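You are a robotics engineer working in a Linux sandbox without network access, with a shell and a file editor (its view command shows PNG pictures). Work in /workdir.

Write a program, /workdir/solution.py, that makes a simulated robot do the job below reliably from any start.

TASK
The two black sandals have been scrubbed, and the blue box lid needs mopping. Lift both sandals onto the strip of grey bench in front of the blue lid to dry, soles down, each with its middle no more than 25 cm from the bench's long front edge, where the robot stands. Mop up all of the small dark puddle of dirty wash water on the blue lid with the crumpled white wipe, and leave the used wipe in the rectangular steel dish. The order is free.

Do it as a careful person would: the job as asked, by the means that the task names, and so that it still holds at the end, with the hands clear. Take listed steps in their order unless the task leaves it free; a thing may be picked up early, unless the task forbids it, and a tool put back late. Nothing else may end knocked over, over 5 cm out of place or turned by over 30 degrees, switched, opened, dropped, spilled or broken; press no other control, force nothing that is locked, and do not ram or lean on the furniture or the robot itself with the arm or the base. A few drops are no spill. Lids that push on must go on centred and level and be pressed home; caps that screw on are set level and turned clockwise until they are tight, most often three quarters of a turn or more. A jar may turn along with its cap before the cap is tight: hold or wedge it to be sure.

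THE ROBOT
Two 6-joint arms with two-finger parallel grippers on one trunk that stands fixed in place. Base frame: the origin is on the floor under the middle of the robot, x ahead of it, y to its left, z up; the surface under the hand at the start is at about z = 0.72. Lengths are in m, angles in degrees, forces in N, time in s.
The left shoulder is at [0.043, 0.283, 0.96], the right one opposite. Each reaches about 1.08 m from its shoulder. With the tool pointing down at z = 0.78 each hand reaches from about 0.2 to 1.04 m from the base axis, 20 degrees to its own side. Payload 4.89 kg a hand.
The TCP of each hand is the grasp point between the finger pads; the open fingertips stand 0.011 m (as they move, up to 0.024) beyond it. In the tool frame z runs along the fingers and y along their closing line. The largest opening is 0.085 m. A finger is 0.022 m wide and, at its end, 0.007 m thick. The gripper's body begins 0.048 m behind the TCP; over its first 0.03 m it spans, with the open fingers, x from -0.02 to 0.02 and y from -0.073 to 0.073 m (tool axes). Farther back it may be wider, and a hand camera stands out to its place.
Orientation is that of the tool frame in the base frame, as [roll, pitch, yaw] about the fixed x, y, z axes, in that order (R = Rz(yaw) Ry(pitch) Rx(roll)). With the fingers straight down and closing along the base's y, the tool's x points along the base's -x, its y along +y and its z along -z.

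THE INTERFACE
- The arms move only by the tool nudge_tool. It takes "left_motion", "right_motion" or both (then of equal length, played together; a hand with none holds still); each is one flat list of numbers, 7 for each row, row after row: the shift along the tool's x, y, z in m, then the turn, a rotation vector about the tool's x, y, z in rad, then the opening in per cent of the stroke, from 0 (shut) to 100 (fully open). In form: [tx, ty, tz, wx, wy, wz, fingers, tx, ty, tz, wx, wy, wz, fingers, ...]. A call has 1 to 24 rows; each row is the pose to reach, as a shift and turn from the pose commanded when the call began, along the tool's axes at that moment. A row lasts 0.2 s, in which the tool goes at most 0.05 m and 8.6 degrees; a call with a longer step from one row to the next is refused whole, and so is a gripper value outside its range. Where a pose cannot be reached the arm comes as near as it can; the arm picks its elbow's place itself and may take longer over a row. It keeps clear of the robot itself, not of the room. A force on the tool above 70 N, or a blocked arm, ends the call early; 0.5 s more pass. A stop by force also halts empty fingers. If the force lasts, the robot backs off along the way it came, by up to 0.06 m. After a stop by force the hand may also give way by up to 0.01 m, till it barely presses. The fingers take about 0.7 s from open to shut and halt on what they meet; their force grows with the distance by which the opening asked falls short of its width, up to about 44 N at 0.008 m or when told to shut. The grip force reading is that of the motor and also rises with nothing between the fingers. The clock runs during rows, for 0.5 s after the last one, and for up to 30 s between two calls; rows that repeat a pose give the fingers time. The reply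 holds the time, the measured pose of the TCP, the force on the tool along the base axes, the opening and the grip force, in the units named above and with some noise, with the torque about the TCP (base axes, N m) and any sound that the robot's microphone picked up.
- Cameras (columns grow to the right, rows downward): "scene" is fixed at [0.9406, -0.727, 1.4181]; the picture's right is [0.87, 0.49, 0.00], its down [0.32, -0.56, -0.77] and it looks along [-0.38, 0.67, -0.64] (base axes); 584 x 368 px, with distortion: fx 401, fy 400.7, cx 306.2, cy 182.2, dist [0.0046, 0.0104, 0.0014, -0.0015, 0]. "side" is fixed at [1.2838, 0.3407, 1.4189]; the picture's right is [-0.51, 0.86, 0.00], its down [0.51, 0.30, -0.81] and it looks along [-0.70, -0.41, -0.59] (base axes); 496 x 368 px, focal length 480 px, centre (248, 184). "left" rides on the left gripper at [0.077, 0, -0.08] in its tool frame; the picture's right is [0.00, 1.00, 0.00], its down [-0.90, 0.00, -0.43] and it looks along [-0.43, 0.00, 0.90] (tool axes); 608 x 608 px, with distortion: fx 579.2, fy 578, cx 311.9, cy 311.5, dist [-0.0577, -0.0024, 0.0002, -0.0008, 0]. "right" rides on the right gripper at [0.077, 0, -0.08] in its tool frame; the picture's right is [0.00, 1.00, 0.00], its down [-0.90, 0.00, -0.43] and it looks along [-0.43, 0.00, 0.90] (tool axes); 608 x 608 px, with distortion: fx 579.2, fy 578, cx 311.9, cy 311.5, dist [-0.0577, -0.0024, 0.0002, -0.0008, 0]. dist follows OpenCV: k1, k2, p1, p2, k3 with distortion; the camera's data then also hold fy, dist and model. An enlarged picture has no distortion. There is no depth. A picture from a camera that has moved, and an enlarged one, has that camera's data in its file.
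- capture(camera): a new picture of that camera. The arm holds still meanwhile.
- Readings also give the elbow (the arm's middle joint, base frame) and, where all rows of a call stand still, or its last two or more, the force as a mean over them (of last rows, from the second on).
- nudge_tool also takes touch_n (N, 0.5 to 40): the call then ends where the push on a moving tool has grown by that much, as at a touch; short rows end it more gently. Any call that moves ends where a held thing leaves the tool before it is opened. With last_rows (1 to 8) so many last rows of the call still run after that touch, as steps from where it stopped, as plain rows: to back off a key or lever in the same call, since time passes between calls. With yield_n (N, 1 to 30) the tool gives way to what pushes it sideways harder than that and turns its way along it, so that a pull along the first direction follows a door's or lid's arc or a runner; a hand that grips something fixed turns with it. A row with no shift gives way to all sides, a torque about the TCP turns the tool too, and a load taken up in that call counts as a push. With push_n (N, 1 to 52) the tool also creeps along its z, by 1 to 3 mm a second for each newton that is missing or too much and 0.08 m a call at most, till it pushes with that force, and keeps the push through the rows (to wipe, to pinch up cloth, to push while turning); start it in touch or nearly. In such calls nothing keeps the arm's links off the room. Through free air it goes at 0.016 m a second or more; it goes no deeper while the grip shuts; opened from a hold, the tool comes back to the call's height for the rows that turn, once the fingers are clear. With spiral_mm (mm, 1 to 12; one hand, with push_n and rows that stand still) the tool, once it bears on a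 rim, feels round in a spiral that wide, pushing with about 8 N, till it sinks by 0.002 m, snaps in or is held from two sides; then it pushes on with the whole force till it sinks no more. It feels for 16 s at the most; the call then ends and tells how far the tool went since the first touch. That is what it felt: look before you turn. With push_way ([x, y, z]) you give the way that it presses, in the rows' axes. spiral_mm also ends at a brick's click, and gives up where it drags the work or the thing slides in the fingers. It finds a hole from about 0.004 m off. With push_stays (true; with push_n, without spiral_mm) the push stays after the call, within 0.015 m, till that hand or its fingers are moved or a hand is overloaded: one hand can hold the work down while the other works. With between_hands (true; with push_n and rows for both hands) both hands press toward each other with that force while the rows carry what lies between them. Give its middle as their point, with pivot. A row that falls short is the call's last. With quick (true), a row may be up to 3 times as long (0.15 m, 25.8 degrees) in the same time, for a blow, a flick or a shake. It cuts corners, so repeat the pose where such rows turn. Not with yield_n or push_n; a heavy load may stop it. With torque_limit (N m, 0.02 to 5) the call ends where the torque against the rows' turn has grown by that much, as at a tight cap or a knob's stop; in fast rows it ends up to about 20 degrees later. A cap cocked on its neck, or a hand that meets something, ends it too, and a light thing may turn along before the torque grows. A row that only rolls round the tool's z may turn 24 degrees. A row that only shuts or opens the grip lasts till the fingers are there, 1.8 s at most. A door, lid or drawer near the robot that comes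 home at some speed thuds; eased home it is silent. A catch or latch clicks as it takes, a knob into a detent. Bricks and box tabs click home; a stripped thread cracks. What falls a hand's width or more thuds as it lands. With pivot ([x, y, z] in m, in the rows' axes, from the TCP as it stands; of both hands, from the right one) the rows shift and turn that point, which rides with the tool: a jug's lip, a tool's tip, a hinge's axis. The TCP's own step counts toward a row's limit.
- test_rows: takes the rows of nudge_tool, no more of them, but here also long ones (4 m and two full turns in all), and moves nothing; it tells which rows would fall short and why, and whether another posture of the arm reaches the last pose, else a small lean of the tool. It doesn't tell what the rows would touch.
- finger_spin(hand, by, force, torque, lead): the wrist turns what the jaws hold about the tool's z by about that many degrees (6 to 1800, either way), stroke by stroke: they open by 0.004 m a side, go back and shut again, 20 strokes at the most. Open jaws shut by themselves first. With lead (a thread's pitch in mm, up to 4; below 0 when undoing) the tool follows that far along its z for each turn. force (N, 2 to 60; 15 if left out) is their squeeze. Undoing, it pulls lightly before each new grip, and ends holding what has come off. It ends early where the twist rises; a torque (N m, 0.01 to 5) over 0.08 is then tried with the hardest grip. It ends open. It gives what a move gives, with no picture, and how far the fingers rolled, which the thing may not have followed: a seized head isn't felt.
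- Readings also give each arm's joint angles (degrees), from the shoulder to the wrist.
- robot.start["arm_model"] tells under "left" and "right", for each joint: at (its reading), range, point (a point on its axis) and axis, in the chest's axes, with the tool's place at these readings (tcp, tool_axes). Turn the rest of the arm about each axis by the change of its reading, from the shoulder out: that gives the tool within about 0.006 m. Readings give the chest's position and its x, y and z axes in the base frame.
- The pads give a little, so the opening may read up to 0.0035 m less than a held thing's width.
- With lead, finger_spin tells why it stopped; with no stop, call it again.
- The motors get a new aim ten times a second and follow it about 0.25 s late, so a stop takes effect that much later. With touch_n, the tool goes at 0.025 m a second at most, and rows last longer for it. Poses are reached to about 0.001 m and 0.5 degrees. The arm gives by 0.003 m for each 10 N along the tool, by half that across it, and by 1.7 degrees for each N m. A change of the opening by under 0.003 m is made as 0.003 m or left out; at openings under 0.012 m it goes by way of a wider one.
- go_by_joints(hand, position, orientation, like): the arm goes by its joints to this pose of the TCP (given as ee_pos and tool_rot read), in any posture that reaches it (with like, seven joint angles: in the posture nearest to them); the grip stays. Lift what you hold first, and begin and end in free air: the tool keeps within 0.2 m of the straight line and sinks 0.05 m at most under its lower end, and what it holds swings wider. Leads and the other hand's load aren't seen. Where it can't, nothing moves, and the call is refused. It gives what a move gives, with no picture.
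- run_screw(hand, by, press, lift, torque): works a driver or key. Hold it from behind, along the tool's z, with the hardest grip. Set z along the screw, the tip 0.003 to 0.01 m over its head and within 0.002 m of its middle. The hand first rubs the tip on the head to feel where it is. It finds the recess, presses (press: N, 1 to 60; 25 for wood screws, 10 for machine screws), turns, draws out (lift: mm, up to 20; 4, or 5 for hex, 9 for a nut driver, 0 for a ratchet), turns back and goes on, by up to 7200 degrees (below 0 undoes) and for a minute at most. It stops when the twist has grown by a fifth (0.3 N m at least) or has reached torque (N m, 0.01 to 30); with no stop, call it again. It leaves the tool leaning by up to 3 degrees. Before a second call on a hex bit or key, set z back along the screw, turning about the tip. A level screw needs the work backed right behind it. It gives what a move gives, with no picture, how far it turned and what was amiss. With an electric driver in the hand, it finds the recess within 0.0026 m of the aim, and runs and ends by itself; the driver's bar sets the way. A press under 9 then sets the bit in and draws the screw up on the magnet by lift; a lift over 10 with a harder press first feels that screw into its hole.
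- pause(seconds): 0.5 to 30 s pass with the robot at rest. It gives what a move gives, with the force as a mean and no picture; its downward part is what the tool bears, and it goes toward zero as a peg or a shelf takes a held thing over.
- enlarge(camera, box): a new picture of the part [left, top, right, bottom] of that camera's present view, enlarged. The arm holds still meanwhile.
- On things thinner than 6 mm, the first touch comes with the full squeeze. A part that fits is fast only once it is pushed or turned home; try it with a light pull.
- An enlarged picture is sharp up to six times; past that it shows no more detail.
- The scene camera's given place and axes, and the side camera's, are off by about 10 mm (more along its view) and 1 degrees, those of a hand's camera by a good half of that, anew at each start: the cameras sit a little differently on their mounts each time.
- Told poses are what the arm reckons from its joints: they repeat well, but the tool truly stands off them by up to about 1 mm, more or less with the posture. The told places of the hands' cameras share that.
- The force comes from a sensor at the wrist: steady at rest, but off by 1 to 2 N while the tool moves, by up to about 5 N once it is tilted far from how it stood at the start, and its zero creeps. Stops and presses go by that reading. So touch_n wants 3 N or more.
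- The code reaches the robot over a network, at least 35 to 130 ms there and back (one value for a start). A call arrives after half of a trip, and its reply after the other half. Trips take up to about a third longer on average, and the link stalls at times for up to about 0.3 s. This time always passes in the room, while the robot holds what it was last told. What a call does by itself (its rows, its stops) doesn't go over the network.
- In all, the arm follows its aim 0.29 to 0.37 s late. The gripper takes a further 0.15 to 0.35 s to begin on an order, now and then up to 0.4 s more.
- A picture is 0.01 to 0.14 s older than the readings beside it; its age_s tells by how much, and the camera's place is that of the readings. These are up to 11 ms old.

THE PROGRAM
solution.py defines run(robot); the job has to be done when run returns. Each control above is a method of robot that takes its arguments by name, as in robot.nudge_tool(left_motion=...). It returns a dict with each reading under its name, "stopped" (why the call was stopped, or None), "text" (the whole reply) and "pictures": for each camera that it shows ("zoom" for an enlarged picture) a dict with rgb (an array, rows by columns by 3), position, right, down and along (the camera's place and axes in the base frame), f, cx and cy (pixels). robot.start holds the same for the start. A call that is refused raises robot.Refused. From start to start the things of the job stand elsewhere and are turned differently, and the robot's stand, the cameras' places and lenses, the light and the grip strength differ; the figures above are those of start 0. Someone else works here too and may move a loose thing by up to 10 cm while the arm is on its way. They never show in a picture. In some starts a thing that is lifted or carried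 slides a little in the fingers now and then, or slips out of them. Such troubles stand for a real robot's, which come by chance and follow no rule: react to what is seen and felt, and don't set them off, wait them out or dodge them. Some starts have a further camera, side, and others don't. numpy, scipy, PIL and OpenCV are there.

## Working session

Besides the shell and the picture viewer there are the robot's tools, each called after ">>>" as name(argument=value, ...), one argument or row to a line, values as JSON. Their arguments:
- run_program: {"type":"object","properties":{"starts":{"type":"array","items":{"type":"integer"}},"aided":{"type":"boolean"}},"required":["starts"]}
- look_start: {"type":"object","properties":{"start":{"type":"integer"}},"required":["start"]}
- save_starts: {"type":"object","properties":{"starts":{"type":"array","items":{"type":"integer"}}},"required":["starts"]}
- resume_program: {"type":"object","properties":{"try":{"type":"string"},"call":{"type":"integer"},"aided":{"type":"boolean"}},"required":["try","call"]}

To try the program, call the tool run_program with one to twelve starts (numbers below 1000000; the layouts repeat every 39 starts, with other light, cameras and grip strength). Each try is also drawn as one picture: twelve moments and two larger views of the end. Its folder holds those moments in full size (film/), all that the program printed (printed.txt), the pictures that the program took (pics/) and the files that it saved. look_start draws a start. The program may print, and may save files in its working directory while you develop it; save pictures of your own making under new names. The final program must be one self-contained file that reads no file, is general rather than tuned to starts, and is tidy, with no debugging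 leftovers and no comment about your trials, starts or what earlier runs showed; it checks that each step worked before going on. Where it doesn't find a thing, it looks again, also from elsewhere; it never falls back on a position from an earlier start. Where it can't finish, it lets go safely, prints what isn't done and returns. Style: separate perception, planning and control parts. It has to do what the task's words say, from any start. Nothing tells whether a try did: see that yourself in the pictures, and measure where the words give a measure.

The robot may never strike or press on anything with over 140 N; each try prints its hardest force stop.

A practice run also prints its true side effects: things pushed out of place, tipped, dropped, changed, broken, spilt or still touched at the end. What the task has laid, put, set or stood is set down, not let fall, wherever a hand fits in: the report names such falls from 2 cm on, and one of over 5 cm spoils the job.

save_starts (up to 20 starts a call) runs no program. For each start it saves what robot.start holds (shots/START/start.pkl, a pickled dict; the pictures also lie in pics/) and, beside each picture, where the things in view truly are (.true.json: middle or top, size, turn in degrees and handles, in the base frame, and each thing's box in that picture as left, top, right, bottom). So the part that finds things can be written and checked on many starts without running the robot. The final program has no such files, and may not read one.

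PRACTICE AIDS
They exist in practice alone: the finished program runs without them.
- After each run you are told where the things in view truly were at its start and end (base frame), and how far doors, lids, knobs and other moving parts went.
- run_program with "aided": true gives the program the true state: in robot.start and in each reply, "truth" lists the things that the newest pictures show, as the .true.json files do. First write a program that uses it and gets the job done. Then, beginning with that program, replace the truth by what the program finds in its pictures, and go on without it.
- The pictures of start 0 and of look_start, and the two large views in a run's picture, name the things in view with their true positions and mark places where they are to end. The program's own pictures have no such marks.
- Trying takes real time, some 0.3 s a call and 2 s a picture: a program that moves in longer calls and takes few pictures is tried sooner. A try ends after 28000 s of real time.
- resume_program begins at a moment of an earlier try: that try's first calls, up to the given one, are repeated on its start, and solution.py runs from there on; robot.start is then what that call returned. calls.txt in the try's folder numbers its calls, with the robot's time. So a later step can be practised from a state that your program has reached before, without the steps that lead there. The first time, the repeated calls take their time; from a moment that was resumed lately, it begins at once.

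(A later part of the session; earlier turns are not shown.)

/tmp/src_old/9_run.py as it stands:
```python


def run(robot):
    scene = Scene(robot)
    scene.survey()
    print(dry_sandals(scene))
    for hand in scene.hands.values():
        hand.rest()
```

```bash
cd /workdir; cat src/1b_things.py
```

```text
def find_front_edge(views, lid):
    """The bench's front edge as a flat pose: abreast of the lid's middle, its yaw across the bench."""
    middle = lid.mean(axis=0)
    grid = Grid.around((0.3, middle[1]), (0.2, 0.3), 0.002)
    total, count = np.zeros(grid.shape), np.zeros(grid.shape)
    for view in views:
        image, shown = view.flatten(grid)
        step = ndimage.correlate1d(np.log(image[..., 1] + 10), [-1, -1, -1, 0, 1, 1, 1], axis=0) / 3
        shown = ndimage.binary_erosion(shown, iterations=4)
        total += np.clip(step, -0.2, 0.5) * shown
        count += shown
    steps = total / np.maximum(count, 1)
    along = np.c_[np.zeros(100), np.linspace(-0.28, 0.28, 100), np.zeros(100)]
    lines = list(itertools.product(np.arange(0.12, lid[:, 0].min() - 0.15, 0.002), [middle[1]],
                                   np.arange(-10, 10.1, 0.5)))
    scores = grid.sample(steps, np.array([placed(along, line) for line in lines])).mean(axis=1)
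    return np.array(lines[scores.argmax()]) if scores.max() > 0.1 else None


@dataclass
class Bench:
    """The lid's corners and the bench's front edge."""
    lid: np.ndarray
    front: np.ndarray

    def local(self, points):
        """How far behind the front edge these places lie, and how far left of the lid's middle."""
        offsets = np.asarray(points)[..., :2] - self.front[:2]
        return offsets @ heading(self.front[2])[:2], offsets @ heading(self.front[2] + 90)[:2]

    def inset(self, points):
        """How far these places lie inside the outline of bench and lid. Behind, both end together."""
        depth, left = self.local(points)
        lid_depth, lid_left = self.local(self.lid)
        beside_lid = np.maximum(lid_left.max() - left, lid_depth.min() - 0.04 - depth)
        return np.min([depth, np.sort(lid_depth)[2] - depth, beside_lid], axis=0)

    def covers(self, points, margin=-0.02):
        return self.inset(points) > margin


def local_mean(raster, mask, blur):
    """The mean of the raster's masked cells round each cell; it fades to 0 far from them."""
    weight = mask.astype(np.float32).reshape(mask.shape + (1,) * (raster.ndim - 2))
    return (cv2.GaussianBlur(raster * weight, (0, 0), blur)
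            / (cv2.GaussianBlur(weight, (0, 0), blur).reshape(weight.shape) + 0.01))


def surface_contrast(view, grid, lid):
    """Log colour of each cell against the bare lid or bench round it, and the cells shown."""
    image, shown = view.flatten(grid)
    colour = np.log(image + 10)
    on_lid = grid.fill(lid)
    border = morph(on_lid, cv2.MORPH_GRADIENT, grid.disc(0.014))
    blue = is_blue(image)
    over_bench = grid.points()[..., 0] < lid[:, 0].max()
    grey = ~blue & (np.ptp(colour, axis=-1) < 0.45) & (image[..., 1] > 60) & over_bench
    contrasts = []
    for bare in (on_lid & blue & shown, ~on_lid & grey & shown):
        if bare.sum() < 100:
            contrasts.append(np.ones_like(colour))
            continue
        plain = np.median(colour[bare], axis=0)
        contrast = colour - plain
        for limit in (0.25, 0.15):
            calm = bare & (abs(contrast).max(axis=-1) < limit)
            contrast = colour - plain - local_mean(colour - plain, calm, 0.05 / grid.cell)
        contrasts.append(contrast)
    like_lid = abs(contrasts[0]).max(axis=-1) < abs(contrasts[1]).max(axis=-1)
    return np.where(np.where(border, like_lid, on_lid)[..., None], *contrasts), shown


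def covered(contrast, shown, grid):
    """Cells where something lies on the lid or the bench."""
    odd = (abs(contrast.mean(axis=-1)) > 0.2) | (np.ptp(contrast, axis=-1) > 0.25)
    return ndimage.binary_fill_holes(morph(odd & shown, cv2.MORPH_CLOSE, grid.disc(0.008)))


def find_clutter(views, bench):
    """Cells of the workspace that are covered in every view that shows them."""
    seen, bare = np.zeros((2, *WORKSPACE.shape), bool)
    for view in views:
        contrast, shown = surface_contrast(view, WORKSPACE, bench.lid)
        seen |= shown
        bare |= shown & ~covered(contrast, shown, WORKSPACE)
    clutter = seen & ~bare & bench.covers(WORKSPACE.points(), 0.02)
    return morph(clutter, cv2.MORPH_OPEN, WORKSPACE.disc(0.004))


class SandalShape:
    """A slide sandal: x toward the toe, origin under its middle; left and right differ by a skew."""
    SOLE = np.array([  # x, half width, skew
        [-0.135, 0.0046, -0.001], [-0.132, 0.015, -0.001], [-0.122, 0.029, -0.001],
        [-0.105, 0.0384, -0.001], [-0.08, 0.0412, -0.001], [-0.04, 0.0416, -0.002],
        [0.0, 0.046, -0.003], [0.045, 0.052, -0.0025], [0.08, 0.0494, -0.0004],
        [0.105, 0.041, 0.0013], [0.122, 0.0296, 0.004], [0.132, 0.0137, 0.004], [0.135, 0.003, 0.004]])
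    SOLE_TOP = 0.022
    GOOD_FIT = 0.7
    STRAP = np.array([  # x, half width, skew, height
        [-0.0385, 0.0465, -0.0017, 0.0794], [-0.005, 0.0485, -0.0028, 0.0745],
        [0.04, 0.0538, -0.0023, 0.0625], [0.078, 0.0535, -0.0004, 0.051]])

    def __init__(self):
        x = np.interp(np.linspace(0, 12, 37), np.arange(13), self.SOLE[:, 0])
        half, skew = PchipInterpolator(self.SOLE[:, 0], self.SOLE[:, 1:])(x).T
        parts = [np.vstack([np.c_[x, side * half, np.full(37, z), skew][rows]
                            for side in (1, -1) for z in (0.001, self.SOLE_TOP)])
                 for rows in (slice(0, 16), slice(15, 37))]
        angle = np.linspace(0, np.pi, 25)
        across, rise = np.sign(np.cos(angle)) * abs(np.cos(angle)) ** 0.8, abs(np.sin(angle)) ** 0.8
        arches = [np.c_[np.full(25, at), width * across,
                        self.SOLE_TOP + (height - self.SOLE_TOP) * rise, np.full(25, shift)]
                  for at, width, shift, height in self.STRAP]
        parts += [np.vstack(pair) for pair in zip(arches, arches[1:])]
        self.vertices = np.vstack(parts)
        self.parts = np.split(np.arange(len(self.vertices)), np.cumsum([len(p) for p in parts])[:-1])
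        self.outline = np.r_[np.c_[x, half, 0 * x], np.c_[x, -half, 0 * x][::-1]]

    @staticmethod
    def posed(vertices, state):
        """state: x, y, yaw and handedness from -1 to 1."""
        return placed(vertices[:, :3] + state[3] * vertices[:, 3:] * [0, 1, 0], state)

    def silhouette(self, view, state):
        """Model points on the outline that this view shows, with their pixels and outward normals."""
        pixels = view.project(self.posed(self.vertices, state)).astype(np.float32)
        hulls = []
        for part in self.parts:
            first = part[cv2.convexHull(pixels[part], returnPoints=False)[:, 0]]
            sides = pixels[np.roll(first, -1)] - pixels[first]
            lengths = np.hypot(*sides.T) + 1e-6
            hulls.append((first, lengths, sides[:, ::-1] * [1, -1] / lengths[:, None]))
        samples = []
        for first, lengths, normals in hulls:
            ends = np.r_[0, np.cumsum(lengths)]
            steps = np.arange(0, ends[-1], 6.0)
            side = np.searchsorted(ends, steps, "right") - 1
            share = ((steps - ends[side]) / lengths[side])[:, None]
            a, b = first[side], np.roll(first, -1)[side]
            points = self.vertices[a] * (1 - share) + self.vertices[b] * share
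            places = pixels[a] * (1 - share) + pixels[b] * share
            keep = view.shows(places)
            for other, _, outward in hulls:
                if other is not first:
                    keep &= ((places[:, None] - pixels[other]) * outward).sum(-1).max(axis=1) > 0.3
            samples.append(np.c_[points, places, normals[side]][keep])
        samples = np.vstack(samples)
        return samples[:, :4], samples[:, 4:6], samples[:, 6:]


SANDAL = SandalShape()


def dark_edges(view, pixels, normals, reach):
    """Along each normal: the offset in pixels of the best step from dark to light, and its strength."""
    offsets = np.arange(-reach - 4, reach + 4.1, 0.5)
    light = view.colours(pixels[:, None] + normals[:, None] * offsets[:, None])[..., 1:].mean(axis=-1)
    kernel = np.r_[-np.ones(6), 0, np.ones(6)] / 6
    level = ndimage.correlate1d(light, abs(kernel) / 2, axis=1)
    strength = (ndimage.correlate1d(light, kernel, axis=1) / (level + 25))[:, 8:-8]
    slope = ndimage.gaussian_filter1d(light, 1.5, axis=1, order=1)[:, 8:-8]
    slope[abs(np.arange(slope.shape[1]) - strength.argmax(axis=1)[:, None]) > 4] = -np.inf
    return offsets[8:-8][slope.argmax(axis=1)], strength.max(axis=1)


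def fit_sandal(view, guess):
    """The sandal's state fitted to its outline, and the share of outline that the picture bears out."""
    state = np.r_[guess[:3], 0.0]
    scale = view.picture["f"] / np.linalg.norm(view.frame()[0] - [*state[:2], TOP + 0.03])
    for reach in (0.02, 0.012, 0.006, 0.004, 0.003):
        points, pixels, normals = SANDAL.silhouette(view, state)
        if len(points) < 40:
            return state, 0.0
        offsets, strength = dark_edges(view, pixels, normals, max(3, round(reach * scale)))
        clear = strength > 0.25
        match = points[clear], (pixels + normals * offsets[:, None])[clear], normals[clear] / scale

        def misfit(trial, points, edges, normals, start=state, tolerance=reach / 5):
            gaps = ((view.project(SANDAL.posed(points, trial)) - edges) * normals).sum(axis=1)
            return np.r_[gaps / tolerance, (trial - start)[:3] / [0.05, 0.05, 30], trial[3] / 0.7]

        state = least_squares(misfit, state, x_scale=[0.001, 0.001, 0.5, 0.5], loss="cauchy", args=match).x
    state[3] = np.clip(state[3], -1, 1)
    sharp = np.where(points[:, 2] > 0.01, 1.0, 0.1)       # the sole's lower edge fades into its shadow
    return state, np.average(clear & (abs(offsets) < 0.002 * scale), weights=sharp)


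def shows_sandal_at(view, state):
    """Whether a close view is dark inside the outline of a sandal at this state, and lighter round it."""
    _, pixels, normals = SANDAL.silhouette(view, state)
    if len(pixels) < 10:
        return False
    scale = view.picture["f"] / np.linalg.norm(view.frame()[0] - [*state[:2], TOP + 0.03])
    inner, outer = view.colours(pixels + np.multiply.outer([-0.008, 0.008], normals * scale), blur=2)
    return np.mean((outer[:, 2] > 1.35 * inner[:, 2]) & ~is_blue(inner)) > 0.85


def share_shown(view, outline):
    return view.shows(view.project(outline)).mean()


def find_sandals(view, bench):
    """States of the sandals that this view shows lying sole down on the bench or the lid."""
    grid = view.field()
    image, shown = view.flatten(grid, SANDAL.SOLE_TOP)
    green = image[..., 1]
    dark = np.clip((0.75 - green / np.percentile(green[shown], 70)) / 0.25, 0, 1) * ~is_blue(image) * shown
    patch = Grid.around((0, 0), 0.17, grid.cell)
    yaws = np.arange(0, 360, 10)
    scores = []
    for yaw in yaws:
        body = patch.fill(placed(SANDAL.outline, (0, 0, yaw)))
        front = body & (patch.points() @ heading(yaw) > SANDAL.STRAP[0, 0])
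        rim = body & ~morph(body, cv2.MORPH_ERODE, patch.disc(0.008))
        ring = morph(body, cv2.MORPH_DILATE, patch.disc(0.02)) & ~body
        scores.append(cv2.filter2D(dark, -1, 0.6 * front / front.sum() + 0.4 * rim / rim.sum() - ring / ring.sum()))
    best, best_yaw = np.max(scores, axis=0) * bench.covers(grid.points()), yaws[np.argmax(scores, axis=0)]
    found = []
    for _ in range(4):
        peak = np.unravel_index(best.argmax(), best.shape)
        if best[peak] < 0.3:
            break
        guess = np.r_[grid.place(peak), best_yaw[peak]]
        ahead = heading(guess[2])[:2]
        state, quality = max((fit_sandal(view, guess + [*(shift * ahead), turn])
                              for turn in (0, 180) for shift in (-0.03, 0, 0.03)), key=lambda fit: fit[1])
        if (quality > SANDAL.GOOD_FIT and share_shown(view, placed(SANDAL.outline, state)) > 0.6
                and all(apart(state, other) > 0.08 for other in found)):
            found.append(state)
            guess = state
        best[grid.fill(placed(SANDAL.outline * 1.4, guess))] = 0
    return found


DISH_HALF = np.array([0.065, 0.045])
DISH_HEIGHT = 0.018
DISH_GOOD_FIT = 0.33
WIPE_HALF = np.array([0.09, 0.06])


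def rectangle(half):
    return np.array([[1, 1, 0], [-1, 1, 0], [-1, -1, 0], [1, -1, 0]]) * [*half, 0]


def edge_field(view, grid):
    """Colourless edges at the rim's height, as complex numbers: twice their angle, a capped strength."""
    image, shown = view.flatten(grid, DISH_HEIGHT)
    light = np.log(image[..., 1] + 10)
    slope = (cv2.Sobel(light, -1, 0, 1) + 1j * cv2.Sobel(light, -1, 1, 0)) / 8
    field = slope ** 2 / (abs(slope) ** 2 + 0.04 ** 2)
    return field * ndimage.binary_erosion(shown) * (np.ptp(np.log(image + 10), axis=-1) < 0.5)


def rim_scores(field, grid, poses, beyond):
    """For each flat pose: how well the dish's rim, above all its weakest side, follows outermost edges."""
    along = np.linspace(-0.7, 0.7, 10)
    turn = np.exp(1j * np.radians(poses[:, 2:]))

    def edges(normal, outset):
        line = normal * (1 + 1j * along)
        line = (line.real * DISH_HALF[0] + 1j * line.imag * DISH_HALF[1] + normal * outset) * turn
        values = grid.sample(field, np.stack([poses[:, :1] + line.real, poses[:, 1:2] + line.imag], -1))
        return (values * np.conj(normal * turn) ** 2).real.mean(axis=1)

    sides = [edges(normal, -0.001) - 0.5 * np.maximum(edges(normal, beyond), 0) for normal in (1, 1j, -1, -1j)]
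    return np.sort(sides, axis=0).T @ [0.4, 0.3, 0.15, 0.15]


def find_dish(view, bench, sandals):
    """The flat pose of the dish and how clearly it shows, or None."""
    grid = view.field()
    field = ndimage.gaussian_filter(edge_field(view, grid), 0.7)
    likely = (ndimage.uniform_filter(abs(field), round(0.15 / grid.cell)) > 0.06) & bench.covers(grid.points())
    for sandal in sandals:
        likely &= ~grid.fill(placed(SANDAL.outline, sandal), 0.035)
    cells = np.argwhere(likely[::2, ::2]) * 2
    if not len(cells):
        return None
    poses = np.array([[x, y, yaw] for x, y in grid.place(cells) for yaw in range(0, 180, 9)])
    rough = poses[np.concatenate([rim_scores(field, grid, part, 0.009) for part in np.array_split(poses, 12)]).argmax()]
    grid = Grid.around(rough, 0.11, 0.0008)
    shifts = np.arange(-0.015, 0.0151, 0.001)
    poses = rough + np.array(list(itertools.product(shifts, shifts, np.arange(-9, 9.1, 1.5))))
    scores = rim_scores(ndimage.gaussian_filter(edge_field(view, grid), 1.0), grid, poses, 0.004)
    return (poses[scores.argmax()], scores.max()) if scores.max() > 0.2 else None


def find_wipes(view, bench, outlines):
    """Flat pose, pale area and wholeness of each pale thing of a wipe's size outside these outlines."""
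    grid = view.field()
    contrast, shown = surface_contrast(view, grid, bench.lid)
    image, _ = view.flatten(grid)
    usable = shown & bench.covers(grid.points(), 0.01)
    for outline in outlines:
        usable &= ~grid.fill(outline, 0.012)
    pale = (contrast[..., 0] > 0.17) & (np.ptp(np.log(image + 10), axis=-1) < 0.4)
    things = morph(covered(contrast, usable, grid) | (pale & usable), cv2.MORPH_OPEN, grid.disc(0.008))
    found = []
    for thing in itertools.islice(blobs(things), 6):
        area = (thing & pale).sum() * grid.cell ** 2
        if area > 0.002 and thing.sum() * grid.cell ** 2 < 0.035:
            places = grid.place(np.argwhere(thing))
            axes = np.linalg.eigh(np.cov(places.T))[1]
            middle = axes @ np.percentile(places @ axes, [1, 99], axis=0).mean(axis=0)
            whole = shown[ndimage.binary_dilation(thing, iterations=2)].all()
            found.append((np.r_[middle, bearing(axes[:, 1])], area, whole))
    return found


class WaterGauge:
    """Tells how wet the lid is by comparing pictures from one pose with the first one taken there."""
    FAINTEST, DEEPEST = 0.06, 0.55      # loss of log blue under a film and under standing water

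    def __init__(self, view, grid, lid):
        self.grid = grid
        image, shown = view.flatten(grid)
        self.usable = morph(grid.fill(lid) & shown, cv2.MORPH_ERODE, grid.disc(0.01))
        water = morph(puddle_likeness(image, self.usable) > 0.4, cv2.MORPH_OPEN, grid.disc(0.003))
        water = morph(ndimage.binary_fill_holes(water), cv2.MORPH_DILATE, grid.disc(0.006))
        bare = self.usable & ~water & is_blue(image)
        blue = np.log(image[..., 2])
        plain = np.median(blue[bare]) if bare.any() else 0.0
        self.dry = np.where(water, plain + local_mean(blue - plain, bare, 0.014 / grid.cell), blue)
        self.clarity = (bare | water).mean()

    def wetness(self, view):
        """For each cell, from 0 (dry) to 1 (standing water)."""
        loss = cv2.GaussianBlur(self.dry - np.log(view.flatten(self.grid)[0][..., 2]), (0, 0), 0.8)
        loss -= np.percentile(loss[self.usable], 35)
        shade = 0.0
        for limit in (0.15, 0.08, 0.04):
            shade = local_mean(loss, self.usable & (abs(loss - shade) < limit), 0.016 / self.grid.cell)
        loss -= shade
        return np.minimum(loss / self.DEEPEST, 1) * (loss > self.FAINTEST) * self.usable
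```

```bash
cd /workdir; cat src/3b_scene.py src/3d_wipe.py src/9_run.py
```

```text
class Scene:
    """What the hands' cameras have shown of the bench, kept up to date by looking again."""
    SURVEY = {"left": [(0.42, 0.42), (0.42, 0.1), (0.8, 0.4), (0.85, 0.08)],
              "right": [(0.42, -0.2), (0.48, -0.48), (0.8, -0.45), (0.86, -0.15)]}
    CALIBRATION = [  # aim beside the puddle, distance, yaw of the left hand, tilt
        ((0, 0), 0.45, -150, -25), ((0, 0), 0.24, -150, -10), ((0, 0), 0.26, -90, 10),
        ((0.04, 0.04), 0.26, -30, -20), ((-0.03, -0.03), 0.28, 30, 5), ((0, 0), 0.4, 30, -5)]

    def __init__(self, robot):
        self.hands = {name: Hand(robot, name) for name in SIDES}
        self.bench = self.clutter = self.puddle = self.dish = self.wipe = None
        self.sandals = []
        self.surveys = 0

    def take(self, name):
        """The hand of this name, with the other one out of its way."""
        for hand in self.hands.values():
            if hand.name != name:
                hand.rest()
        return self.hands[name]

    def nearest_hand(self, place):
        return self.take(min(ARMS, key=lambda name: apart(ARMS[name].shoulder, place)))

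    def look(self, hand, target, distance, yaw):
        hand.fly(hand.arm.view_pose(np.asarray(target), distance, yaw))
        return hand.capture()

    def survey(self):
        """Look over the whole bench, each time from other sides, and find all things anew."""
        views = []
        swing = (0, 50, -50)[self.surveys % 3]
        self.surveys += 1
        for name, targets in self.SURVEY.items():
            hand = self.take(name)
            views += [self.look(hand, target, 0.55, swing - hand.arm.side * 120 * (target[0] > 0.7))
                      for target in targets]
        self.find_bench(views)
        self.puddle = self.puddle if self.puddle is not None else find_puddle(views, self.bench.lid)
        for name in reversed(SIDES):
            if self.puddle is not None and not self.hands[name].mount.any():
                self.calibrate(self.take(name))
        self.find_bench(views)
        self.find_things(views)

    def find_bench(self, views):
        lid = find_lid(views)
        front = None if lid is None else find_front_edge(views, lid)
        if front is not None:
            self.bench = Bench(lid, front)
        if self.bench is None:
            raise Trouble("the blue lid and the bench's front edge were not found")

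    def calibrate(self, hand):
        """Learn how the hand's camera sits on its mount from views of the puddle."""
        views = []
        for aside, distance, yaw, tilt in self.CALIBRATION:
            pose = Pose.looking_at(self.puddle + aside, distance, yaw * hand.arm.side, tilt)
            hand.fly(hand.arm.drawn_in(pose))
            views.append(hand.capture())
        mount = fit_mount(views, self.puddle)
        if mount is not None:
            hand.mount[:] = mount

    def find_things(self, views):
        self.sandals = []
        self.clutter = find_clutter(views, self.bench)
        for view in views:
            self.note_sandals(find_sandals(view, self.bench))
        dishes = [dish for view in views if (dish := find_dish(view, self.bench, self.sandals))]
        self.dish = max(dishes, key=lambda dish: dish[1])[0] if dishes else None
        wipes = [wipe for view in views for wipe in find_wipes(view, self.bench, self.outlines() + [self.bench.lid])]
        self.wipe = max(wipes, key=lambda wipe: wipe[1])[0] if wipes else None
        for thing, half in ((self.dish, DISH_HALF), (self.wipe, WIPE_HALF)):
            if thing is not None:
                self.clutter &= ~WORKSPACE.fill(placed(rectangle(half), thing), 0.025)

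    def note_sandals(self, seen):
        for sandal in seen:
            self.sandals = [known for known in self.sandals if apart(known, sandal) > 0.085] + [sandal]
            self.clutter &= ~WORKSPACE.fill(placed(SANDAL.outline, sandal), 0.03)

    def forget_sandal(self, sandal):
        self.sandals = self.other_sandals(sandal)

    def other_sandals(self, sandal):
        return [known for known in self.sandals if sandal is None or apart(known, sandal) > 0.03]

    def outlines(self, but=None):
        """The outlines of the sandals and the dish."""
        outlines = [placed(SANDAL.outline, sandal) for sandal in self.other_sandals(but)]
        return outlines + ([] if self.dish is None else [placed(rectangle(DISH_HALF), self.dish)])

    def room_for(self, sandal):
        puddle = [] if self.puddle is None else [placed(rectangle((0.025, 0.025)), [*self.puddle, 0])]
        wipe = [] if self.wipe is None else [placed(rectangle(WIPE_HALF), self.wipe)]
        return Room(self.clutter, self.outlines(but=sandal) + puddle + wipe)

    def room_over_dish(self):
        """The room that the things leave which are taller than the dish."""
        return Room(self.clutter, [placed(SANDAL.outline, sandal) for sandal in self.sandals])

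    def wipes_in(self, view):
        return [wipe for wipe in find_wipes(view, self.bench, self.outlines())
                if WORKSPACE.sample(ndimage.maximum_filter(self.clutter, 9), wipe[0][None])[0] == 0]

    def inspect_sandal(self, guess):
        """Look from above for the sandal last known at this state; its state now, or None."""
        self.forget_sandal(guess)
        for distance, turn in ((0.42, 0), (0.45, 0), (0.55, 90), (0.55, -90)):
            hand = self.nearest_hand(guess)
            view = self.look(hand, guess, distance, nearest_turn(guess[2], hand.pose.yaw, 180) + turn)
            seen = [sandal for sandal in find_sandals(view, self.bench)
                    if all(apart(sandal, other) > 0.03 for other in self.sandals)]
            if seen:
                guess = min(seen, key=lambda sandal: apart(sandal, guess))
                if share_shown(view, placed(SANDAL.outline, guess)) > 0.8:
                    self.note_sandals([guess])
                    return guess
        return None

    def close_views(self, thing):
        """Views of a thing from above, each from another side and from farther off than the last."""
        for distance, turn in ((0.36, 0), (0.45, 90), (0.55, -90)):
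            hand = self.nearest_hand(thing)
            yield self.look(hand, thing, distance, hand.pose.yaw + turn)

    def inspect_dish(self):
        while True:
            for view in () if self.dish is None else self.close_views(self.dish):
                dish = find_dish(view, self.bench, self.sandals)
                if dish is not None and dish[1] > DISH_GOOD_FIT:
                    self.dish = dish[0]
                    return view
            self.search("the dish")

    def inspect_wipe(self):
        while True:
            for view in () if self.wipe is None else self.close_views(self.wipe):
                wipe = max(self.wipes_in(view), key=lambda wipe: wipe[1], default=None)
                if wipe is not None:
                    self.wipe = wipe[0]
                    if wipe[2]:
                        return self.wipe
            self.search("the wipe")

    def search(self, what):
        if self.surveys >= 5:
            raise Trouble(f"{what} was not found")
        self.survey()

    def wipe_in_dish(self):
        view = self.inspect_dish()
        return not self.wipes_in(view) and apart(self.wipe, self.dish) < 0.03


DAB_HEIGHT = SHUT_TIP + 0.0022      # the wipe just touches: a firmer dab or a stroke spreads the water
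DRY_AREA = 3e-6                     # m2 of standing water, or as much in thin films, that count as nothing
MOST_DABS = 60


class Mop:
    """The wipe, in one hand or on the bench."""

    def __init__(self, scene):
        self.scene = scene
        self.hand = None
        self.gripped = False

    @property
    def held(self):
        return self.gripped and self.hand.width > 0.0009

    def fetch(self):
        """Find the wipe and pinch it up, unless it is in the fingers."""
        for _ in range(6):
            if self.held:
                return
            try:
                self.let_go()
                self.pinch(self.scene.inspect_wipe())
            except Trouble as trouble:
                print(f"Trying again: {trouble}.")
        if not self.held:
            raise Trouble("the wipe could not be picked up")

    def pinch(self, wipe):
        scene = self.scene
        hand = self.hand = scene.take(self.hand.name) if self.hand else scene.nearest_hand(wipe)
        plan = plan_pinch(hand.arm, wipe, scene.dish, scene.room_over_dish(), hand.pose.yaw)
        if plan is None:
            raise Trouble("there is no room to pinch the wipe")
        pose, opening = plan
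        hand.fly(pose.at_height(0.11))
        if any(whole and apart(seen, wipe) > 0.035 for seen, _, whole in scene.wipes_in(hand.capture())):
            raise Trouble("the wipe is no longer where it was seen")
        hand.opening = opening
        hand.follow(pose.at_height(0.055))
        hand.follow(pose.at_height(0.0), step=0.005, touch_n=4)
        if hand.pose.position[2] > TOP + 0.034:
            raise Trouble("the fingers met something above the wipe")
        hand.grip(opening * 2 / 3, opening / 3, 0, push_n=4)
        self.gripped = True
        hand.follow(pose, step=0.015)
        if not self.held:
            raise Trouble("the wipe did not come up")

    def carry(self, goal):
        hand = self.hand
        goal = hand.arm.wound(goal)
        height = plan_carry_height(hand.pose.position, goal.position, self.scene.room_over_dish())
        hand.follow(hand.pose.at_height(height), goal.at_height(height), goal, step=0.03)
        if not self.held:
            raise Trouble("the wipe slipped out of the fingers")
        hand.check_at(goal)

    def dab(self, place, aside):
        """Rest the wipe on the lid at this place for a while, and bring it back aside."""
        down = Pose(np.r_[place, TOP + DAB_HEIGHT], self.hand.pose.yaw)
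        lowering = [down.shifted(UP * rise) for rise in (0.036, 0.024, 0.012, 0.004)]
        if self.hand.follow(*lowering, *[down] * 15):
            self.hand.follow(*lowering[2::-2], self.hand.arm.wound(aside))
        if apart(self.hand.pose.position, aside.position) > 0.01 or not self.held:
            self.carry(aside)

    def let_go(self):
        """Leave the fingers empty and open, and the wipe lying where the hand is."""
        if self.hand is None or self.hand.opening == 100:
            return
        hand = self.hand
        if self.held:
            hand.follow(hand.pose.at_height(SHUT_TIP - 0.004), step=0.005, touch_n=4)
        self.gripped = False
        hand.grip(max(25, hand.opening))
        hand.follow(hand.pose.at_height(0.1), step=0.015)
        hand.grip(100)


class PuddleWatch:
    """The free hand's camera, looking at the puddle from two sides in turn."""

    def __init__(self, scene, mop):
        self.mop = mop
        self.hand = next(hand for hand in scene.hands.values() if hand is not mop.hand)
        self.grid = Grid.around(scene.puddle, 0.085, 0.001)
        centre = np.r_[scene.puddle, TOP]
        outward = scene.bench.front[2] + 90 * self.hand.arm.side
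        self.aside = Pose(centre - 0.15 * heading(outward) + UP * WIPE_CARRY, outward)
        mop.carry(self.aside)
        self.posts = []
        for swing in (30, 5, -20):
            way = outward + swing * self.hand.arm.side
            pose = Pose(centre + 0.21 * heading(way) + UP * 0.24, way + 180, 5)
            self.hand.fly(pose)
            self.posts.append((pose, WaterGauge(self.hand.capture(), self.grid, scene.bench.lid)))
        self.posts = sorted(self.posts, key=lambda post: -post[1].clarity)[:2]

    def wetness(self):
        pose, gauge = self.posts[0]
        if apart(self.hand.pose.position, pose.position) > 0.002:
            self.hand.fly(pose)
        return gauge.wetness(self.hand.capture())

    def is_dry(self, wet):
        return wet.sum() * self.grid.cell ** 2 < DRY_AREA

    def change_sides(self):
        self.posts.reverse()


def mop_puddle(scene, mop):
    """Dab at the water till none shows from either side; True then."""
    while scene.puddle is None:
        scene.search("the puddle")
    scene.inspect_dish()
    watch = None
    dabs = 0
    for _ in range(6):
        try:
            mop.fetch()
            watch = watch or PuddleWatch(scene, mop)
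            mop.carry(watch.aside)
            planner = DabPlanner(watch.grid)
            wet = watch.wetness()
            while dabs < MOST_DABS:
                if watch.is_dry(wet):
                    watch.change_sides()
                    wet = watch.wetness()
                    if watch.is_dry(wet):
                        return True
                place = planner.aim(wet)
                dabs += 1
                mop.dab(place, watch.aside)
                before, wet = wet, watch.wetness()
                planner.learn(place, before, wet)
            return False
        except Trouble as trouble:
            print(f"Trying again: {trouble}.")
    return False


def stow_wipe(scene, mop):
    """Lay the wipe in the dish; True once it has been seen lying there."""
    for _ in range(4):
        try:
            mop.fetch()
            hand = scene.take(mop.hand.name)
            pose = plan_upright(hand.arm, scene.dish, scene.dish[2] + 90, scene.room_over_dish(), hand.pose.yaw)
            if pose is None:
                raise Trouble("the dish lies out of reach")
            mop.carry(pose)
            mop.let_go()
            scene.wipe = np.r_[pose.position[:2], scene.dish[2]]
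            if scene.wipe_in_dish():
                return True
            mop.pinch(scene.wipe)
        except Trouble as trouble:
            print(f"Trying again: {trouble}.")
    return False


def attempt(robot, step, *arguments):
    """What a step returns, or False where it gave up."""
    try:
        return step(*arguments)
    except (Trouble, robot.Refused) as trouble:
        print(f"Giving up a step: {trouble}.")
        return False


def do_job(robot, scene, mop):
    """For each part of the job, whether it was seen to be done."""
    scene.survey()
    attempt(robot, dry_sandals, scene)
    mopped = attempt(robot, mop_puddle, scene, mop)
    stowed = attempt(robot, stow_wipe, scene, mop)
    attempt(robot, mop.let_go)
    for sandal in list(scene.sandals):
        attempt(robot, scene.inspect_sandal, sandal)
    return attempt(robot, dry_sandals, scene), mopped, stowed


def run(robot):
    scene = Scene(robot)
    results = attempt(robot, do_job, robot, scene, Mop(scene)) or (False,) * 3
    for hand in scene.hands.values():
        attempt(robot, hand.rest)
    parts = ("both sandals on the strip", "the puddle mopped up", "the wipe in the dish")
    for part, done in zip(parts, results):
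        print(f"{'Done' if done else 'Not done'}: {part}.")
```

```bash
cd /workdir; cat src/2_plan.py src/3a_hand.py src/3c_sandals.py
```

```text
# ------------------------------------------------------------------------------------------------
# Planning
# ------------------------------------------------------------------------------------------------

OPEN_TIP, SHUT_TIP = 0.011, 0.024       # how far the fingertips stand beyond the TCP
FREE_HEIGHT = 0.135                     # a TCP this high over the bench has its fingers above all things
CAMERA_PLACE = np.array([0.077, 0.0, -0.08])
CAMERA_AXIS = np.array([-0.43, 0.0, 0.903])


@dataclass(frozen=True)
class Pose:
    """A pose of the TCP: the hand's camera looks toward yaw, the fingers lean that way by tilt."""
    position: np.ndarray
    yaw: float
    tilt: float = 0.0

    @classmethod
    def at_tip(cls, tip, yaw, tilt=0.0, length=OPEN_TIP):
        return cls(tip - length * cls(tip, yaw, tilt).axes[:, 2], yaw, tilt)

    @classmethod
    def looking_at(cls, target, distance, yaw, tilt):
        offset = cls(UP, yaw, tilt).axes @ (distance * CAMERA_AXIS + CAMERA_PLACE)
        return cls([*target[:2], TOP] - offset, yaw, tilt)

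    @property
    def axes(self):
        ahead, tilt = heading(self.yaw), np.radians(self.tilt)
        return np.c_[-ahead * np.cos(tilt) - UP * np.sin(tilt), heading(self.yaw + 90),
                     ahead * np.sin(tilt) - UP * np.cos(tilt)]

    @property
    def camera(self):
        return self.position + self.axes @ CAMERA_PLACE

    def shifted(self, offset):
        return Pose(self.position + offset, self.yaw, self.tilt)

    def backed(self, distance):
        return self.shifted(-distance * self.axes[:, 2])

    def at_height(self, height):
        return self.shifted(UP * (TOP + height - self.position[2]))

    def toward(self, other, share):
        return Pose(self.position + share * (other.position - self.position),
                    self.yaw + share * (other.yaw - self.yaw), self.tilt + share * (other.tilt - self.tilt))


def subdivided(path, step, turn):
    """The poses after the first of a path, with so many between them that no move is over step or turn."""
    poses = []
    for begin, end in zip(path, path[1:]):
        count = math.ceil(max(np.linalg.norm(end.position - begin.position) / step,
                              np.hypot(end.yaw - begin.yaw, end.tilt - begin.tilt) / turn, 1))
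        poses += [begin.toward(end, (index + 1) / count) for index in range(count)]
    return poses


class Arm:
    """What an arm can reach with its elbow up and its hand pointing down."""
    HAND_LENGTH, WRIST_LINK, SIDE_OFFSET = 0.242, 0.1, 0.127
    SPAN = (0.22, 0.806)
    ROLL_LIMIT = 169

    def __init__(self, side):
        self.side = side
        self.shoulder = np.array([0.06, 0.42 * side, 0.96])
        self.rest = Pose(np.array([0.42, 0.55 * side, TOP + 0.33]), 0.0)

    def posture(self, pose):
        """The bearing of the arm's plane, the span from shoulder to wrist, and the wrist's roll."""
        x, y, z = pose.axes.T
        wrist = pose.position - self.HAND_LENGTH * z - self.shoulder
        offset = np.arcsin(min(1.0, self.SIDE_OFFSET / np.hypot(*wrist[:2])))
        plane = bearing(wrist) + self.side * np.degrees(offset)
        link = np.cross(z, heading(plane + 90))
        link /= np.linalg.norm(link)
        joint = wrist - self.WRIST_LINK * link
        roll = np.degrees(np.arctan2(-link @ y, -link @ x))
        return plane, np.hypot(joint @ heading(plane), joint[2]), nearest_turn(roll, pose.yaw - plane)

    def wound(self, pose):
        """The same pose with the yaw that lies in the wrist's range."""
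        roll = self.posture(pose)[2]
        return Pose(pose.position, pose.yaw + nearest_turn(roll, 0) - roll, pose.tilt)

    def reaches(self, *poses):
        return all(self.SPAN[0] < span < self.SPAN[1] and abs(roll) < self.ROLL_LIMIT
                   for _, span, roll in map(self.posture, poses))

    def drawn_in(self, pose):
        """The pose, moved level toward the shoulder till it is in reach."""
        inward = heading(bearing(self.shoulder - pose.position))
        options = (pose.shifted(inward * step) for step in np.arange(0, 0.3, 0.005))
        return next((option for option in options if self.posture(option)[1] < self.SPAN[1]), pose)

    def view_pose(self, target, distance, yaw):
        """A pose that shows the target from as straight above, and as near this yaw, as reach allows."""
        turns = itertools.product(range(-180, 181, 15), range(-25, 26, 5))
        for turn, tilt in sorted(turns, key=lambda option: abs(option[0]) / 6 + option[1]):
            pose = self.wound(Pose.looking_at(target, distance, yaw + turn, tilt))
            if self.reaches(pose):
                return pose
        return self.drawn_in(Pose.looking_at(target, distance, bearing(target[:2] - self.shoulder[:2]), 10))


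ARMS = {hand: Arm(side) for hand, side in SIDES.items()}


class Room:
    """How much room the things leave at each place of the workspace."""

    def __init__(self, clutter, outlines):
        taken = np.any([clutter, *map(WORKSPACE.fill, outlines)], axis=0)
        self.room = (ndimage.distance_transform_edt(~taken) - ndimage.distance_transform_edt(taken)) * WORKSPACE.cell

    def at(self, points):
        return WORKSPACE.sample(self.room, points)

    def crowding(self, sandals, wanted):
        """For a sandal at each flat pose: 0 with the wanted room all round, about 1 where it touches."""
        body = np.r_[SANDAL.outline[::3], SANDAL.outline[::9] * 0.5]
        lack = np.maximum(1 - self.at([placed(body, sandal) for sandal in sandals]) / wanted, 0) ** 2
        return 0.5 * lack.max(axis=1) + 2 * lack.mean(axis=1)


SOLE_WAIST = -0.057     # just behind the strap: the nearest to its middle that the jaws span a sandal
SOLE_ENDS = (           # fingertips' place and the way inward, on a right sandal: big toe, then heel
    (0.117, 0.0135, 200), (-0.112, -0.001, 0), (-0.113, 0.017, -40), (-0.113, -0.019, 40))
HOVER = 0.08
CARRY_LIFT, TOW_LIFT = 0.03, 0.005
GOAL_DEPTH = 0.17
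STRIP_DEPTHS = (0.08, 0.225)


def on_strip(bench, sandal):
    depth, left = bench.local(sandal)
    return STRIP_DEPTHS[0] < depth < STRIP_DEPTHS[1] and abs(left) < bench.local(bench.lid)[1].max() - 0.03


@dataclass(frozen=True)
class SoleGrasp:
    """The jaws round the sole: the fingertips' place and the hand's yaw in the sandal's frame, and its tilt."""
    hand: str
    tip: tuple
    turn: float
    tilt: float

    def pose(self, sandal):
        return Pose.at_tip(placed([*self.tip, 0.012], sandal), sandal[2] + self.turn, self.tilt)

    def fingers(self, sandal):
        pose = self.pose(sandal)
        return pose.position + np.outer([-0.06, 0.06], pose.axes[:, 1])

    def strain(self, sandal):
        """Grows as the grasp leans and as it nears the limits of arm and wrist."""
        _, span, roll = ARMS[self.hand].posture(self.pose(sandal))
        return 20 * max(span, 0.7) + abs(abs(self.tilt) - 7) / 5 + abs(roll) / 60


def grasps_at(sandal, tip, inward, lean):
    """The grasps with the fingers leaning inward that the wrists allow, each with the span that it asks."""
    for (hand, arm), flip in itertools.product(ARMS.items(), (0, 180)):
        pose = arm.wound(SoleGrasp(hand, tip, inward + flip, -lean if flip else lean).pose(sandal))
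        _, span, roll = arm.posture(pose)
        if abs(roll) < arm.ROLL_LIMIT and span > arm.SPAN[0] and pose.camera[2] > TOP + 0.05:
            yield SoleGrasp(hand, tip, pose.yaw - sandal[2], pose.tilt), max(span, arm.posture(pose.backed(HOVER))[1])


def waist_grasps(sandal):
    for lean in range(0, 21, 5):
        yield from grasps_at(sandal, (SOLE_WAIST + 0.0003 * lean, -0.0017 * sandal[3]), 0, lean)


def end_grasps(sandal):
    mirror = np.copysign(1, sandal[3])
    for (x, y, inward), lean in itertools.product(SOLE_ENDS, range(0, 41, 10)):
        yield from grasps_at(sandal, (x, mirror * y), mirror * inward, lean)


def grasp_lack(sandal, bench, room):
    """By how much a sandal lies too far off, too near the bench's back edge or too near a thing to be lifted."""
    grasp, span = min(waist_grasps(sandal), key=lambda option: option[1])
    fingers = grasp.fingers(sandal)
    return max(span - Arm.SPAN[1], 0.03 - bench.inset(fingers.mean(axis=0)), 0.012 - room.at(fingers).min())


def plan_goal(sandal, grasp, bench, room):
    """A roomy place on the strip before the lid, best with the sandal square to the bench, or None."""
    arm = ARMS[grasp.hand]
    half = bench.local(bench.lid)[1].max() - 0.08
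    goals = [np.r_[placed([GOAL_DEPTH, left, 0], bench.front)[:2], yaw, sandal[3]]
             for left in np.arange(-half, half, 0.02)
             for yaw in nearest_turn(bench.front[2], sandal[2], 180) + np.arange(-180, 181, 15)]
    goals = np.array([goal for goal in goals if arm.reaches(grasp.pose(goal))])
    if not len(goals):
        return None
    costs = (10 * room.crowding(goals, 0.02) + 2 * room.crowding(goals, 0.07)
             + 3 * abs(bench.local(goals)[1] - 0.11 * arm.side)
             + 0.5 * abs(np.sin(np.radians(goals[:, 2] - bench.front[2]))) + abs(goals[:, 2] - sandal[2]) / 200)
    goal = goals[costs.argmin()]
    return goal if room.crowding([goal], 0.02)[0] < 0.5 else None


def plan_route(sandal, goal, grasp, bench, room):
    """The sandal's states on a way to the goal that keeps over the bench and clear of things, or None."""
    aside = np.r_[heading(bearing(goal - sandal) + 90), 0.0]
    routes = []
    for share, offset, turned in itertools.product((0.2, 0.4, 0.6, 0.8), np.arange(-0.2, 0.21, 0.04), (0, 0.5, 1)):
        via = sandal + (goal - sandal) * [share, share, turned, 0] + offset * aside
        route = np.r_[np.linspace(sandal, via, 10), np.linspace(via, goal, 10)[1:]]
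        steps = np.linalg.norm(np.diff(route, axis=0) * [1, 1, 0.002, 0], axis=1)
        if bench.covers(via, 0.05):
            routes.append((steps @ (1 + 20 * room.crowding(route[1:], 0.04)), route))
    for _, route in sorted(routes, key=lambda option: option[0]):
        if ARMS[grasp.hand].reaches(*(grasp.pose(state).shifted(UP * CARRY_LIFT) for state in route)):
            return route[[0, 9, 18]]
    return None


def plan_lift(sandal, bench, room):
    """A grasp at the waist and a route to the strip, or None."""
    if grasp_lack(sandal, bench, room) > 0:
        return None
    grasps = [grasp for grasp, span in waist_grasps(sandal) if span <= Arm.SPAN[1]]
    for grasp in sorted(grasps, key=lambda grasp: grasp.strain(sandal)):
        goal = plan_goal(sandal, grasp, bench, room)
        route = None if goal is None else plan_route(sandal, goal, grasp, bench, room)
        if route is not None:
            return grasp, route
    return None


def plan_tow(sandal, bench, room):
    """A grasp on one end of the sole and a short route to where the sandal can be lifted, or None."""
    grasps = []
    for grasp, span in end_grasps(sandal):
        if span < Arm.SPAN[1] and room.at(grasp.fingers(sandal)).min() > 0.005:
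            camera_room = room.at([grasp.pose(sandal).camera])[0]
            grasps.append((0.1 * grasp.strain(sandal) + 20 * max(0.04 - camera_room, 0), grasp))
    options = []
    for way, length, turn in itertools.product(range(90, 271, 15), (0.03, 0.06, 0.1, 0.14), range(-30, 31, 15)):
        route = np.linspace(sandal, sandal + [*(length * heading(bench.front[2] + way)[:2]), turn, 0], 5)
        if bench.inset(route[1:]).min() < min(bench.inset(sandal), 0.08):
            continue
        cost = (5 * room.crowding(route[1:], 0.03).mean() + 40 * max(grasp_lack(route[-1], bench, room) + 0.015, 0)
                + 4 * length + abs(turn) / 100)
        for strain, grasp in grasps:
            tail = [-0.5 * grasp.tip[0], 0, 0]
            skid = (placed(tail, route[-1]) - placed(tail, sandal)) @ heading(route[2, 2] + 90)
            options.append((cost + strain + 8 * abs(skid), grasp, route[::2]))
    for _, grasp, route in sorted(options, key=lambda option: option[0]):
        if ARMS[grasp.hand].reaches(*map(grasp.pose, route)):
            return grasp, route
    return None


WIPE_RADIUS = 0.06
WIPE_CARRY = 0.068      # height of the TCP that keeps a pinched wipe just off the bench and the dish


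def plan_upright(arm, place, closing, room, yaw_now):
    """An upright pose over a place with the jaws closing along this bearing and room for the camera."""
    yaws = nearest_turn(closing + 90, yaw_now, 180) + np.array([0, 180])
    poses = [arm.wound(Pose(np.r_[place[:2], TOP + WIPE_CARRY], yaw)) for yaw in yaws]

    def cost(pose):
        return abs(pose.yaw - yaw_now) / 180 + 60 * max(0.07 - room.at([pose.camera])[0], 0)

    return min((pose for pose in poses if arm.reaches(pose)), key=cost, default=None)


def plan_pinch(arm, wipe, dish, room, yaw_now):
    """Pose and opening that gather the wipe lengthwise, the fingers clear of things and of the dish's rim."""
    grid = Grid.around(dish, 0.3, 0.002)
    rim = morph(grid.fill(placed(rectangle(DISH_HALF - 0.004), dish)), cv2.MORPH_GRADIENT, grid.disc(0.008))
    shifts = np.arange(-0.04, 0.041, 0.01)
    options = itertools.product(shifts, shifts, range(-90, 90, 15), (100, 70, 45))
    for dx, dy, turn, opening in sorted(options, key=lambda o: 1500 * np.hypot(*o[:2]) + abs(o[2]) / 3 - o[3] / 2):
        pinch = wipe + [dx, dy, turn]
        reach = 0.000425 * opening + 0.007
        swept = placed([[x, y, 0] for x in np.linspace(-reach, reach, 11) for y in (-0.011, 0.011)], pinch)
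        if room.at(swept).min() > 0.02 and not grid.sample(rim.astype(float), swept).any():
            pose = plan_upright(arm, pinch, pinch[2], room, yaw_now)
            if pose is not None:
                return pose, opening
    return None


def plan_carry_height(start, end, room):
    """How high to take the wipe from one place to another: low where nothing stands in the way."""
    return WIPE_CARRY if room.at(np.linspace(start, end, 30)[1:-1]).min() > WIPE_RADIUS - 0.01 else FREE_HEIGHT


class DabPlanner:
    """Learns which parts of the held wipe still soak up water, and aims those at what is left."""

    def __init__(self, grid):
        self.grid = grid
        self.offsets = Grid.around((0, 0), WIPE_RADIUS, grid.cell).points()[..., :2]
        radius = np.linalg.norm(self.offsets, axis=-1)
        self.hope = 0.3 * np.exp(-0.5 * (radius / 0.02) ** 2) + 0.1 * (radius < 0.045)
        self.soaked, self.met = np.zeros((2, *radius.shape))

    def aim(self, wet):
        soaked, met = (ndimage.gaussian_filter(raster, 0.002 / self.grid.cell) for raster in (self.soaked, self.met))
        gains = signal.correlate(wet, (soaked + 0.3 * self.hope) / (met + 0.3), "same", "fft")
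        return self.grid.place(np.unravel_index(gains.argmax(), gains.shape))

    def learn(self, place, before, after):
        before, after = (self.grid.sample(wet, place + self.offsets) for wet in (before, after))
        self.soaked = 0.9 * self.soaked + before - after
        self.met = 0.9 * self.met + before


# ------------------------------------------------------------------------------------------------
# Control
# ------------------------------------------------------------------------------------------------

ROW_TURN = 7.8


class Trouble(Exception):
    """A step did not work out."""


class Hand:
    """One arm with its gripper and camera."""

    def __init__(self, robot, name):
        self.robot, self.name, self.arm = robot, name, ARMS[name]
        self.reply = robot.start
        self.opening = 100.0
        self.mount = np.zeros(6)

    def reading(self, what):
        return np.asarray(self.reply[f"{self.name}_{what}"])

    @property
    def width(self):
        return float(self.reading("gripper_width"))

    @property
    def axes(self):
        return Rotation.from_euler("xyz", self.reading("tool_rot"), degrees=True).as_matrix()

    @property
    def pose(self):
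        _, y, z = self.axes.T
        yaw = bearing(y) - 90
        tilt = np.degrees(np.arctan2(z @ heading(yaw), -z[2]))
        return self.arm.wound(Pose(self.reading("ee_pos"), yaw, tilt))

    def send(self, rows, openings=None, **options):
        """Play rows of shift and turn; False where the robot stopped them."""
        openings = openings or [self.opening] * len(rows)
        motion = [float(value) for row, opening in zip(rows, openings) for value in (*row, opening)]
        self.reply = self.robot.nudge_tool(**{f"{self.name}_motion": motion}, **options)
        return not self.reply["stopped"]

    def follow(self, *path, step=0.048, **options):
        """Go through the poses in straight lines; False where the robot stopped on the way."""
        for _ in range(12):
            start, axes = self.pose, self.axes
            poses = subdivided((start, *path), step, ROW_TURN)
            rows = [np.r_[(pose.position - start.position) @ axes,
                          Rotation.from_matrix(axes.T @ pose.axes).as_rotvec()] for pose in poses[:20]]
            lead = math.ceil(np.degrees(np.linalg.norm(rows[0][3:])) / (ROW_TURN + 0.5))
            rows = [rows[0] * index / lead for index in range(1, lead)] + rows
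            if not self.send(rows[:24], **options):
                return False
            path = poses[20:]
            if not path:
                return True
        return False

    def fly(self, goal):
        """Go to a pose by way of the free air over the things."""
        goal = self.arm.wound(goal)
        rises = [pose.at_height(FREE_HEIGHT) for pose in (self.pose, goal) if pose.position[2] < TOP + FREE_HEIGHT]
        way = subdivided((self.pose, *rises, goal), 0.042, ROW_TURN - 0.5)
        if not self.follow(*map(self.arm.drawn_in, way)):
            raise Trouble(f"the {self.name} hand was stopped on its way")

    def check_at(self, goal, tolerance=0.006):
        if np.linalg.norm(self.pose.position - goal.position) > tolerance:
            self.follow(self.arm.wound(goal))
        if np.linalg.norm(self.pose.position - goal.position) > tolerance:
            raise Trouble(f"the {self.name} hand did not reach its aim")

    def grip(self, *openings, **options):
        """Take the jaws through these openings, in per cent, and keep them at the last."""
        self.opening = openings[-1]
        for _ in range(3):
            if self.send(np.zeros((len(openings) + 1, 6)), [*openings, self.opening], **options):
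                return
            openings = [self.opening]

    def load(self):
        """Force and torque on the resting hand, along the base's axes."""
        self.send(np.zeros((2, 6)))
        return np.array([self.reading("wrist_force"), self.reading("ft_torque")])

    def capture(self):
        return View(self.robot.capture(camera=self.name)["pictures"][self.name], self.mount)

    def rest(self):
        if np.linalg.norm(self.pose.position - self.arm.rest.position) > 0.05:
            self.fly(self.arm.rest)


def dry_sandals(scene):
    """Bring both sandals onto the strip; True once both have been seen lying there."""
    for _ in range(20):
        try:
            waiting = [sandal for sandal in scene.sandals if not on_strip(scene.bench, sandal)]
            if waiting:
                advance_sandal(scene, min(waiting, key=lambda sandal: sandal[0]))
            elif len(scene.sandals) < 2 and scene.surveys < 5:
                scene.survey()
            else:
                break
        except Trouble as trouble:
            print(f"Trying again: {trouble}.")
    return sum(on_strip(scene.bench, sandal) for sandal in scene.sandals) >= 2


def advance_sandal(scene, guess):
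    """Lift a sandal onto the strip, or first draw it to a place where it can be lifted."""
    sandal = scene.inspect_sandal(guess)
    if sandal is None or on_strip(scene.bench, sandal):
        return
    room = scene.room_for(sandal)
    if plan := plan_lift(sandal, scene.bench, room):
        scene.inspect_sandal(move_sandal(scene, *plan, lifted=True))
    elif plan := plan_tow(sandal, scene.bench, room):
        move_sandal(scene, *plan, lifted=False)
    else:
        raise Trouble("a sandal lies out of reach")


def move_sandal(scene, grasp, route, lifted):
    """Take a sandal along a route, or as far as the grip holds, and set it down; its state then."""
    sandal = route[0]
    hand = approach_sandal(scene, grasp, sandal)
    unloaded = get_round_sole(hand, grasp.pose(sandal))
    hand.grip(0)
    path = [grasp.pose(state).shifted(UP * (CARRY_LIFT if lifted else TOW_LIFT)) for state in route]
    if holds_sandal(hand):
        hand.follow(path[0], step=0.01)
    if not holds_sandal(hand) or lifted and toe_is_down(hand, sandal, unloaded):
        print("The sandal slid in the fingers; taking it anew.")
    elif not hand.follow(*path[1:], step=0.02, touch_n=12):
        print("The sandal caught or slipped on the way; taking it anew.")
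    state = np.r_[0, 0, hand.pose.yaw - grasp.turn, sandal[3]]
    state[:2] = (hand.pose.position - grasp.pose(state).position)[:2]
    if holds_sandal(hand):
        hand.follow(grasp.pose(state).shifted(UP * 0.001), step=0.006, touch_n=12)
    hand.grip(100)
    hand.follow(hand.pose.backed(HOVER), step=0.015)
    scene.forget_sandal(sandal)
    scene.note_sandals([state])
    return state


def approach_sandal(scene, grasp, sandal):
    """Bring the hand just over the grasp, and make sure that the sandal still lies there."""
    hover = grasp.pose(sandal).backed(HOVER)
    hand = scene.take(grasp.hand)
    hand.fly(hover)
    if not shows_sandal_at(hand.capture(), sandal):
        seen = scene.inspect_sandal(sandal)
        if seen is None or apart(seen, sandal) > 0.005:
            raise Trouble("the sandal is no longer where it was seen")
        scene.take(grasp.hand).fly(hover)
    hand.check_at(hover)
    return hand


def get_round_sole(hand, pose):
    """Lower the open jaws, which only just span the sole; the load that the empty hand reads.

    Where a finger lands on the sole, the torque tells which one, and the hand moves over to that side.
    """
    hover = pose.backed(HOVER)
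    for _ in range(4):
        if not hand.follow(pose.backed(0.018), step=0.008, touch_n=6):
            break
        unloaded = hand.load()
        hand.follow(pose, step=0.005)
        force, torque = hand.load() - unloaded
        if force[2] < 4.5 and hand.pose.position[2] < pose.position[2] + 0.0027:
            return unloaded
        pose = pose.shifted(-0.0025 * np.sign(torque @ pose.axes[:, 0]) * pose.axes[:, 1])
        hand.follow(hand.pose.backed(0.025))
    hand.follow(hover)
    raise Trouble("the fingers did not get round the sole")


def holds_sandal(hand):
    return 0.025 < hand.width < 0.08


def toe_is_down(hand, sandal, unloaded):
    """Whether the raised sandal has swung down and leans on its toe, which turns its torque round."""
    _, torque = hand.load() - unloaded
    return torque @ heading(sandal[2] + 90) < -0.05
```

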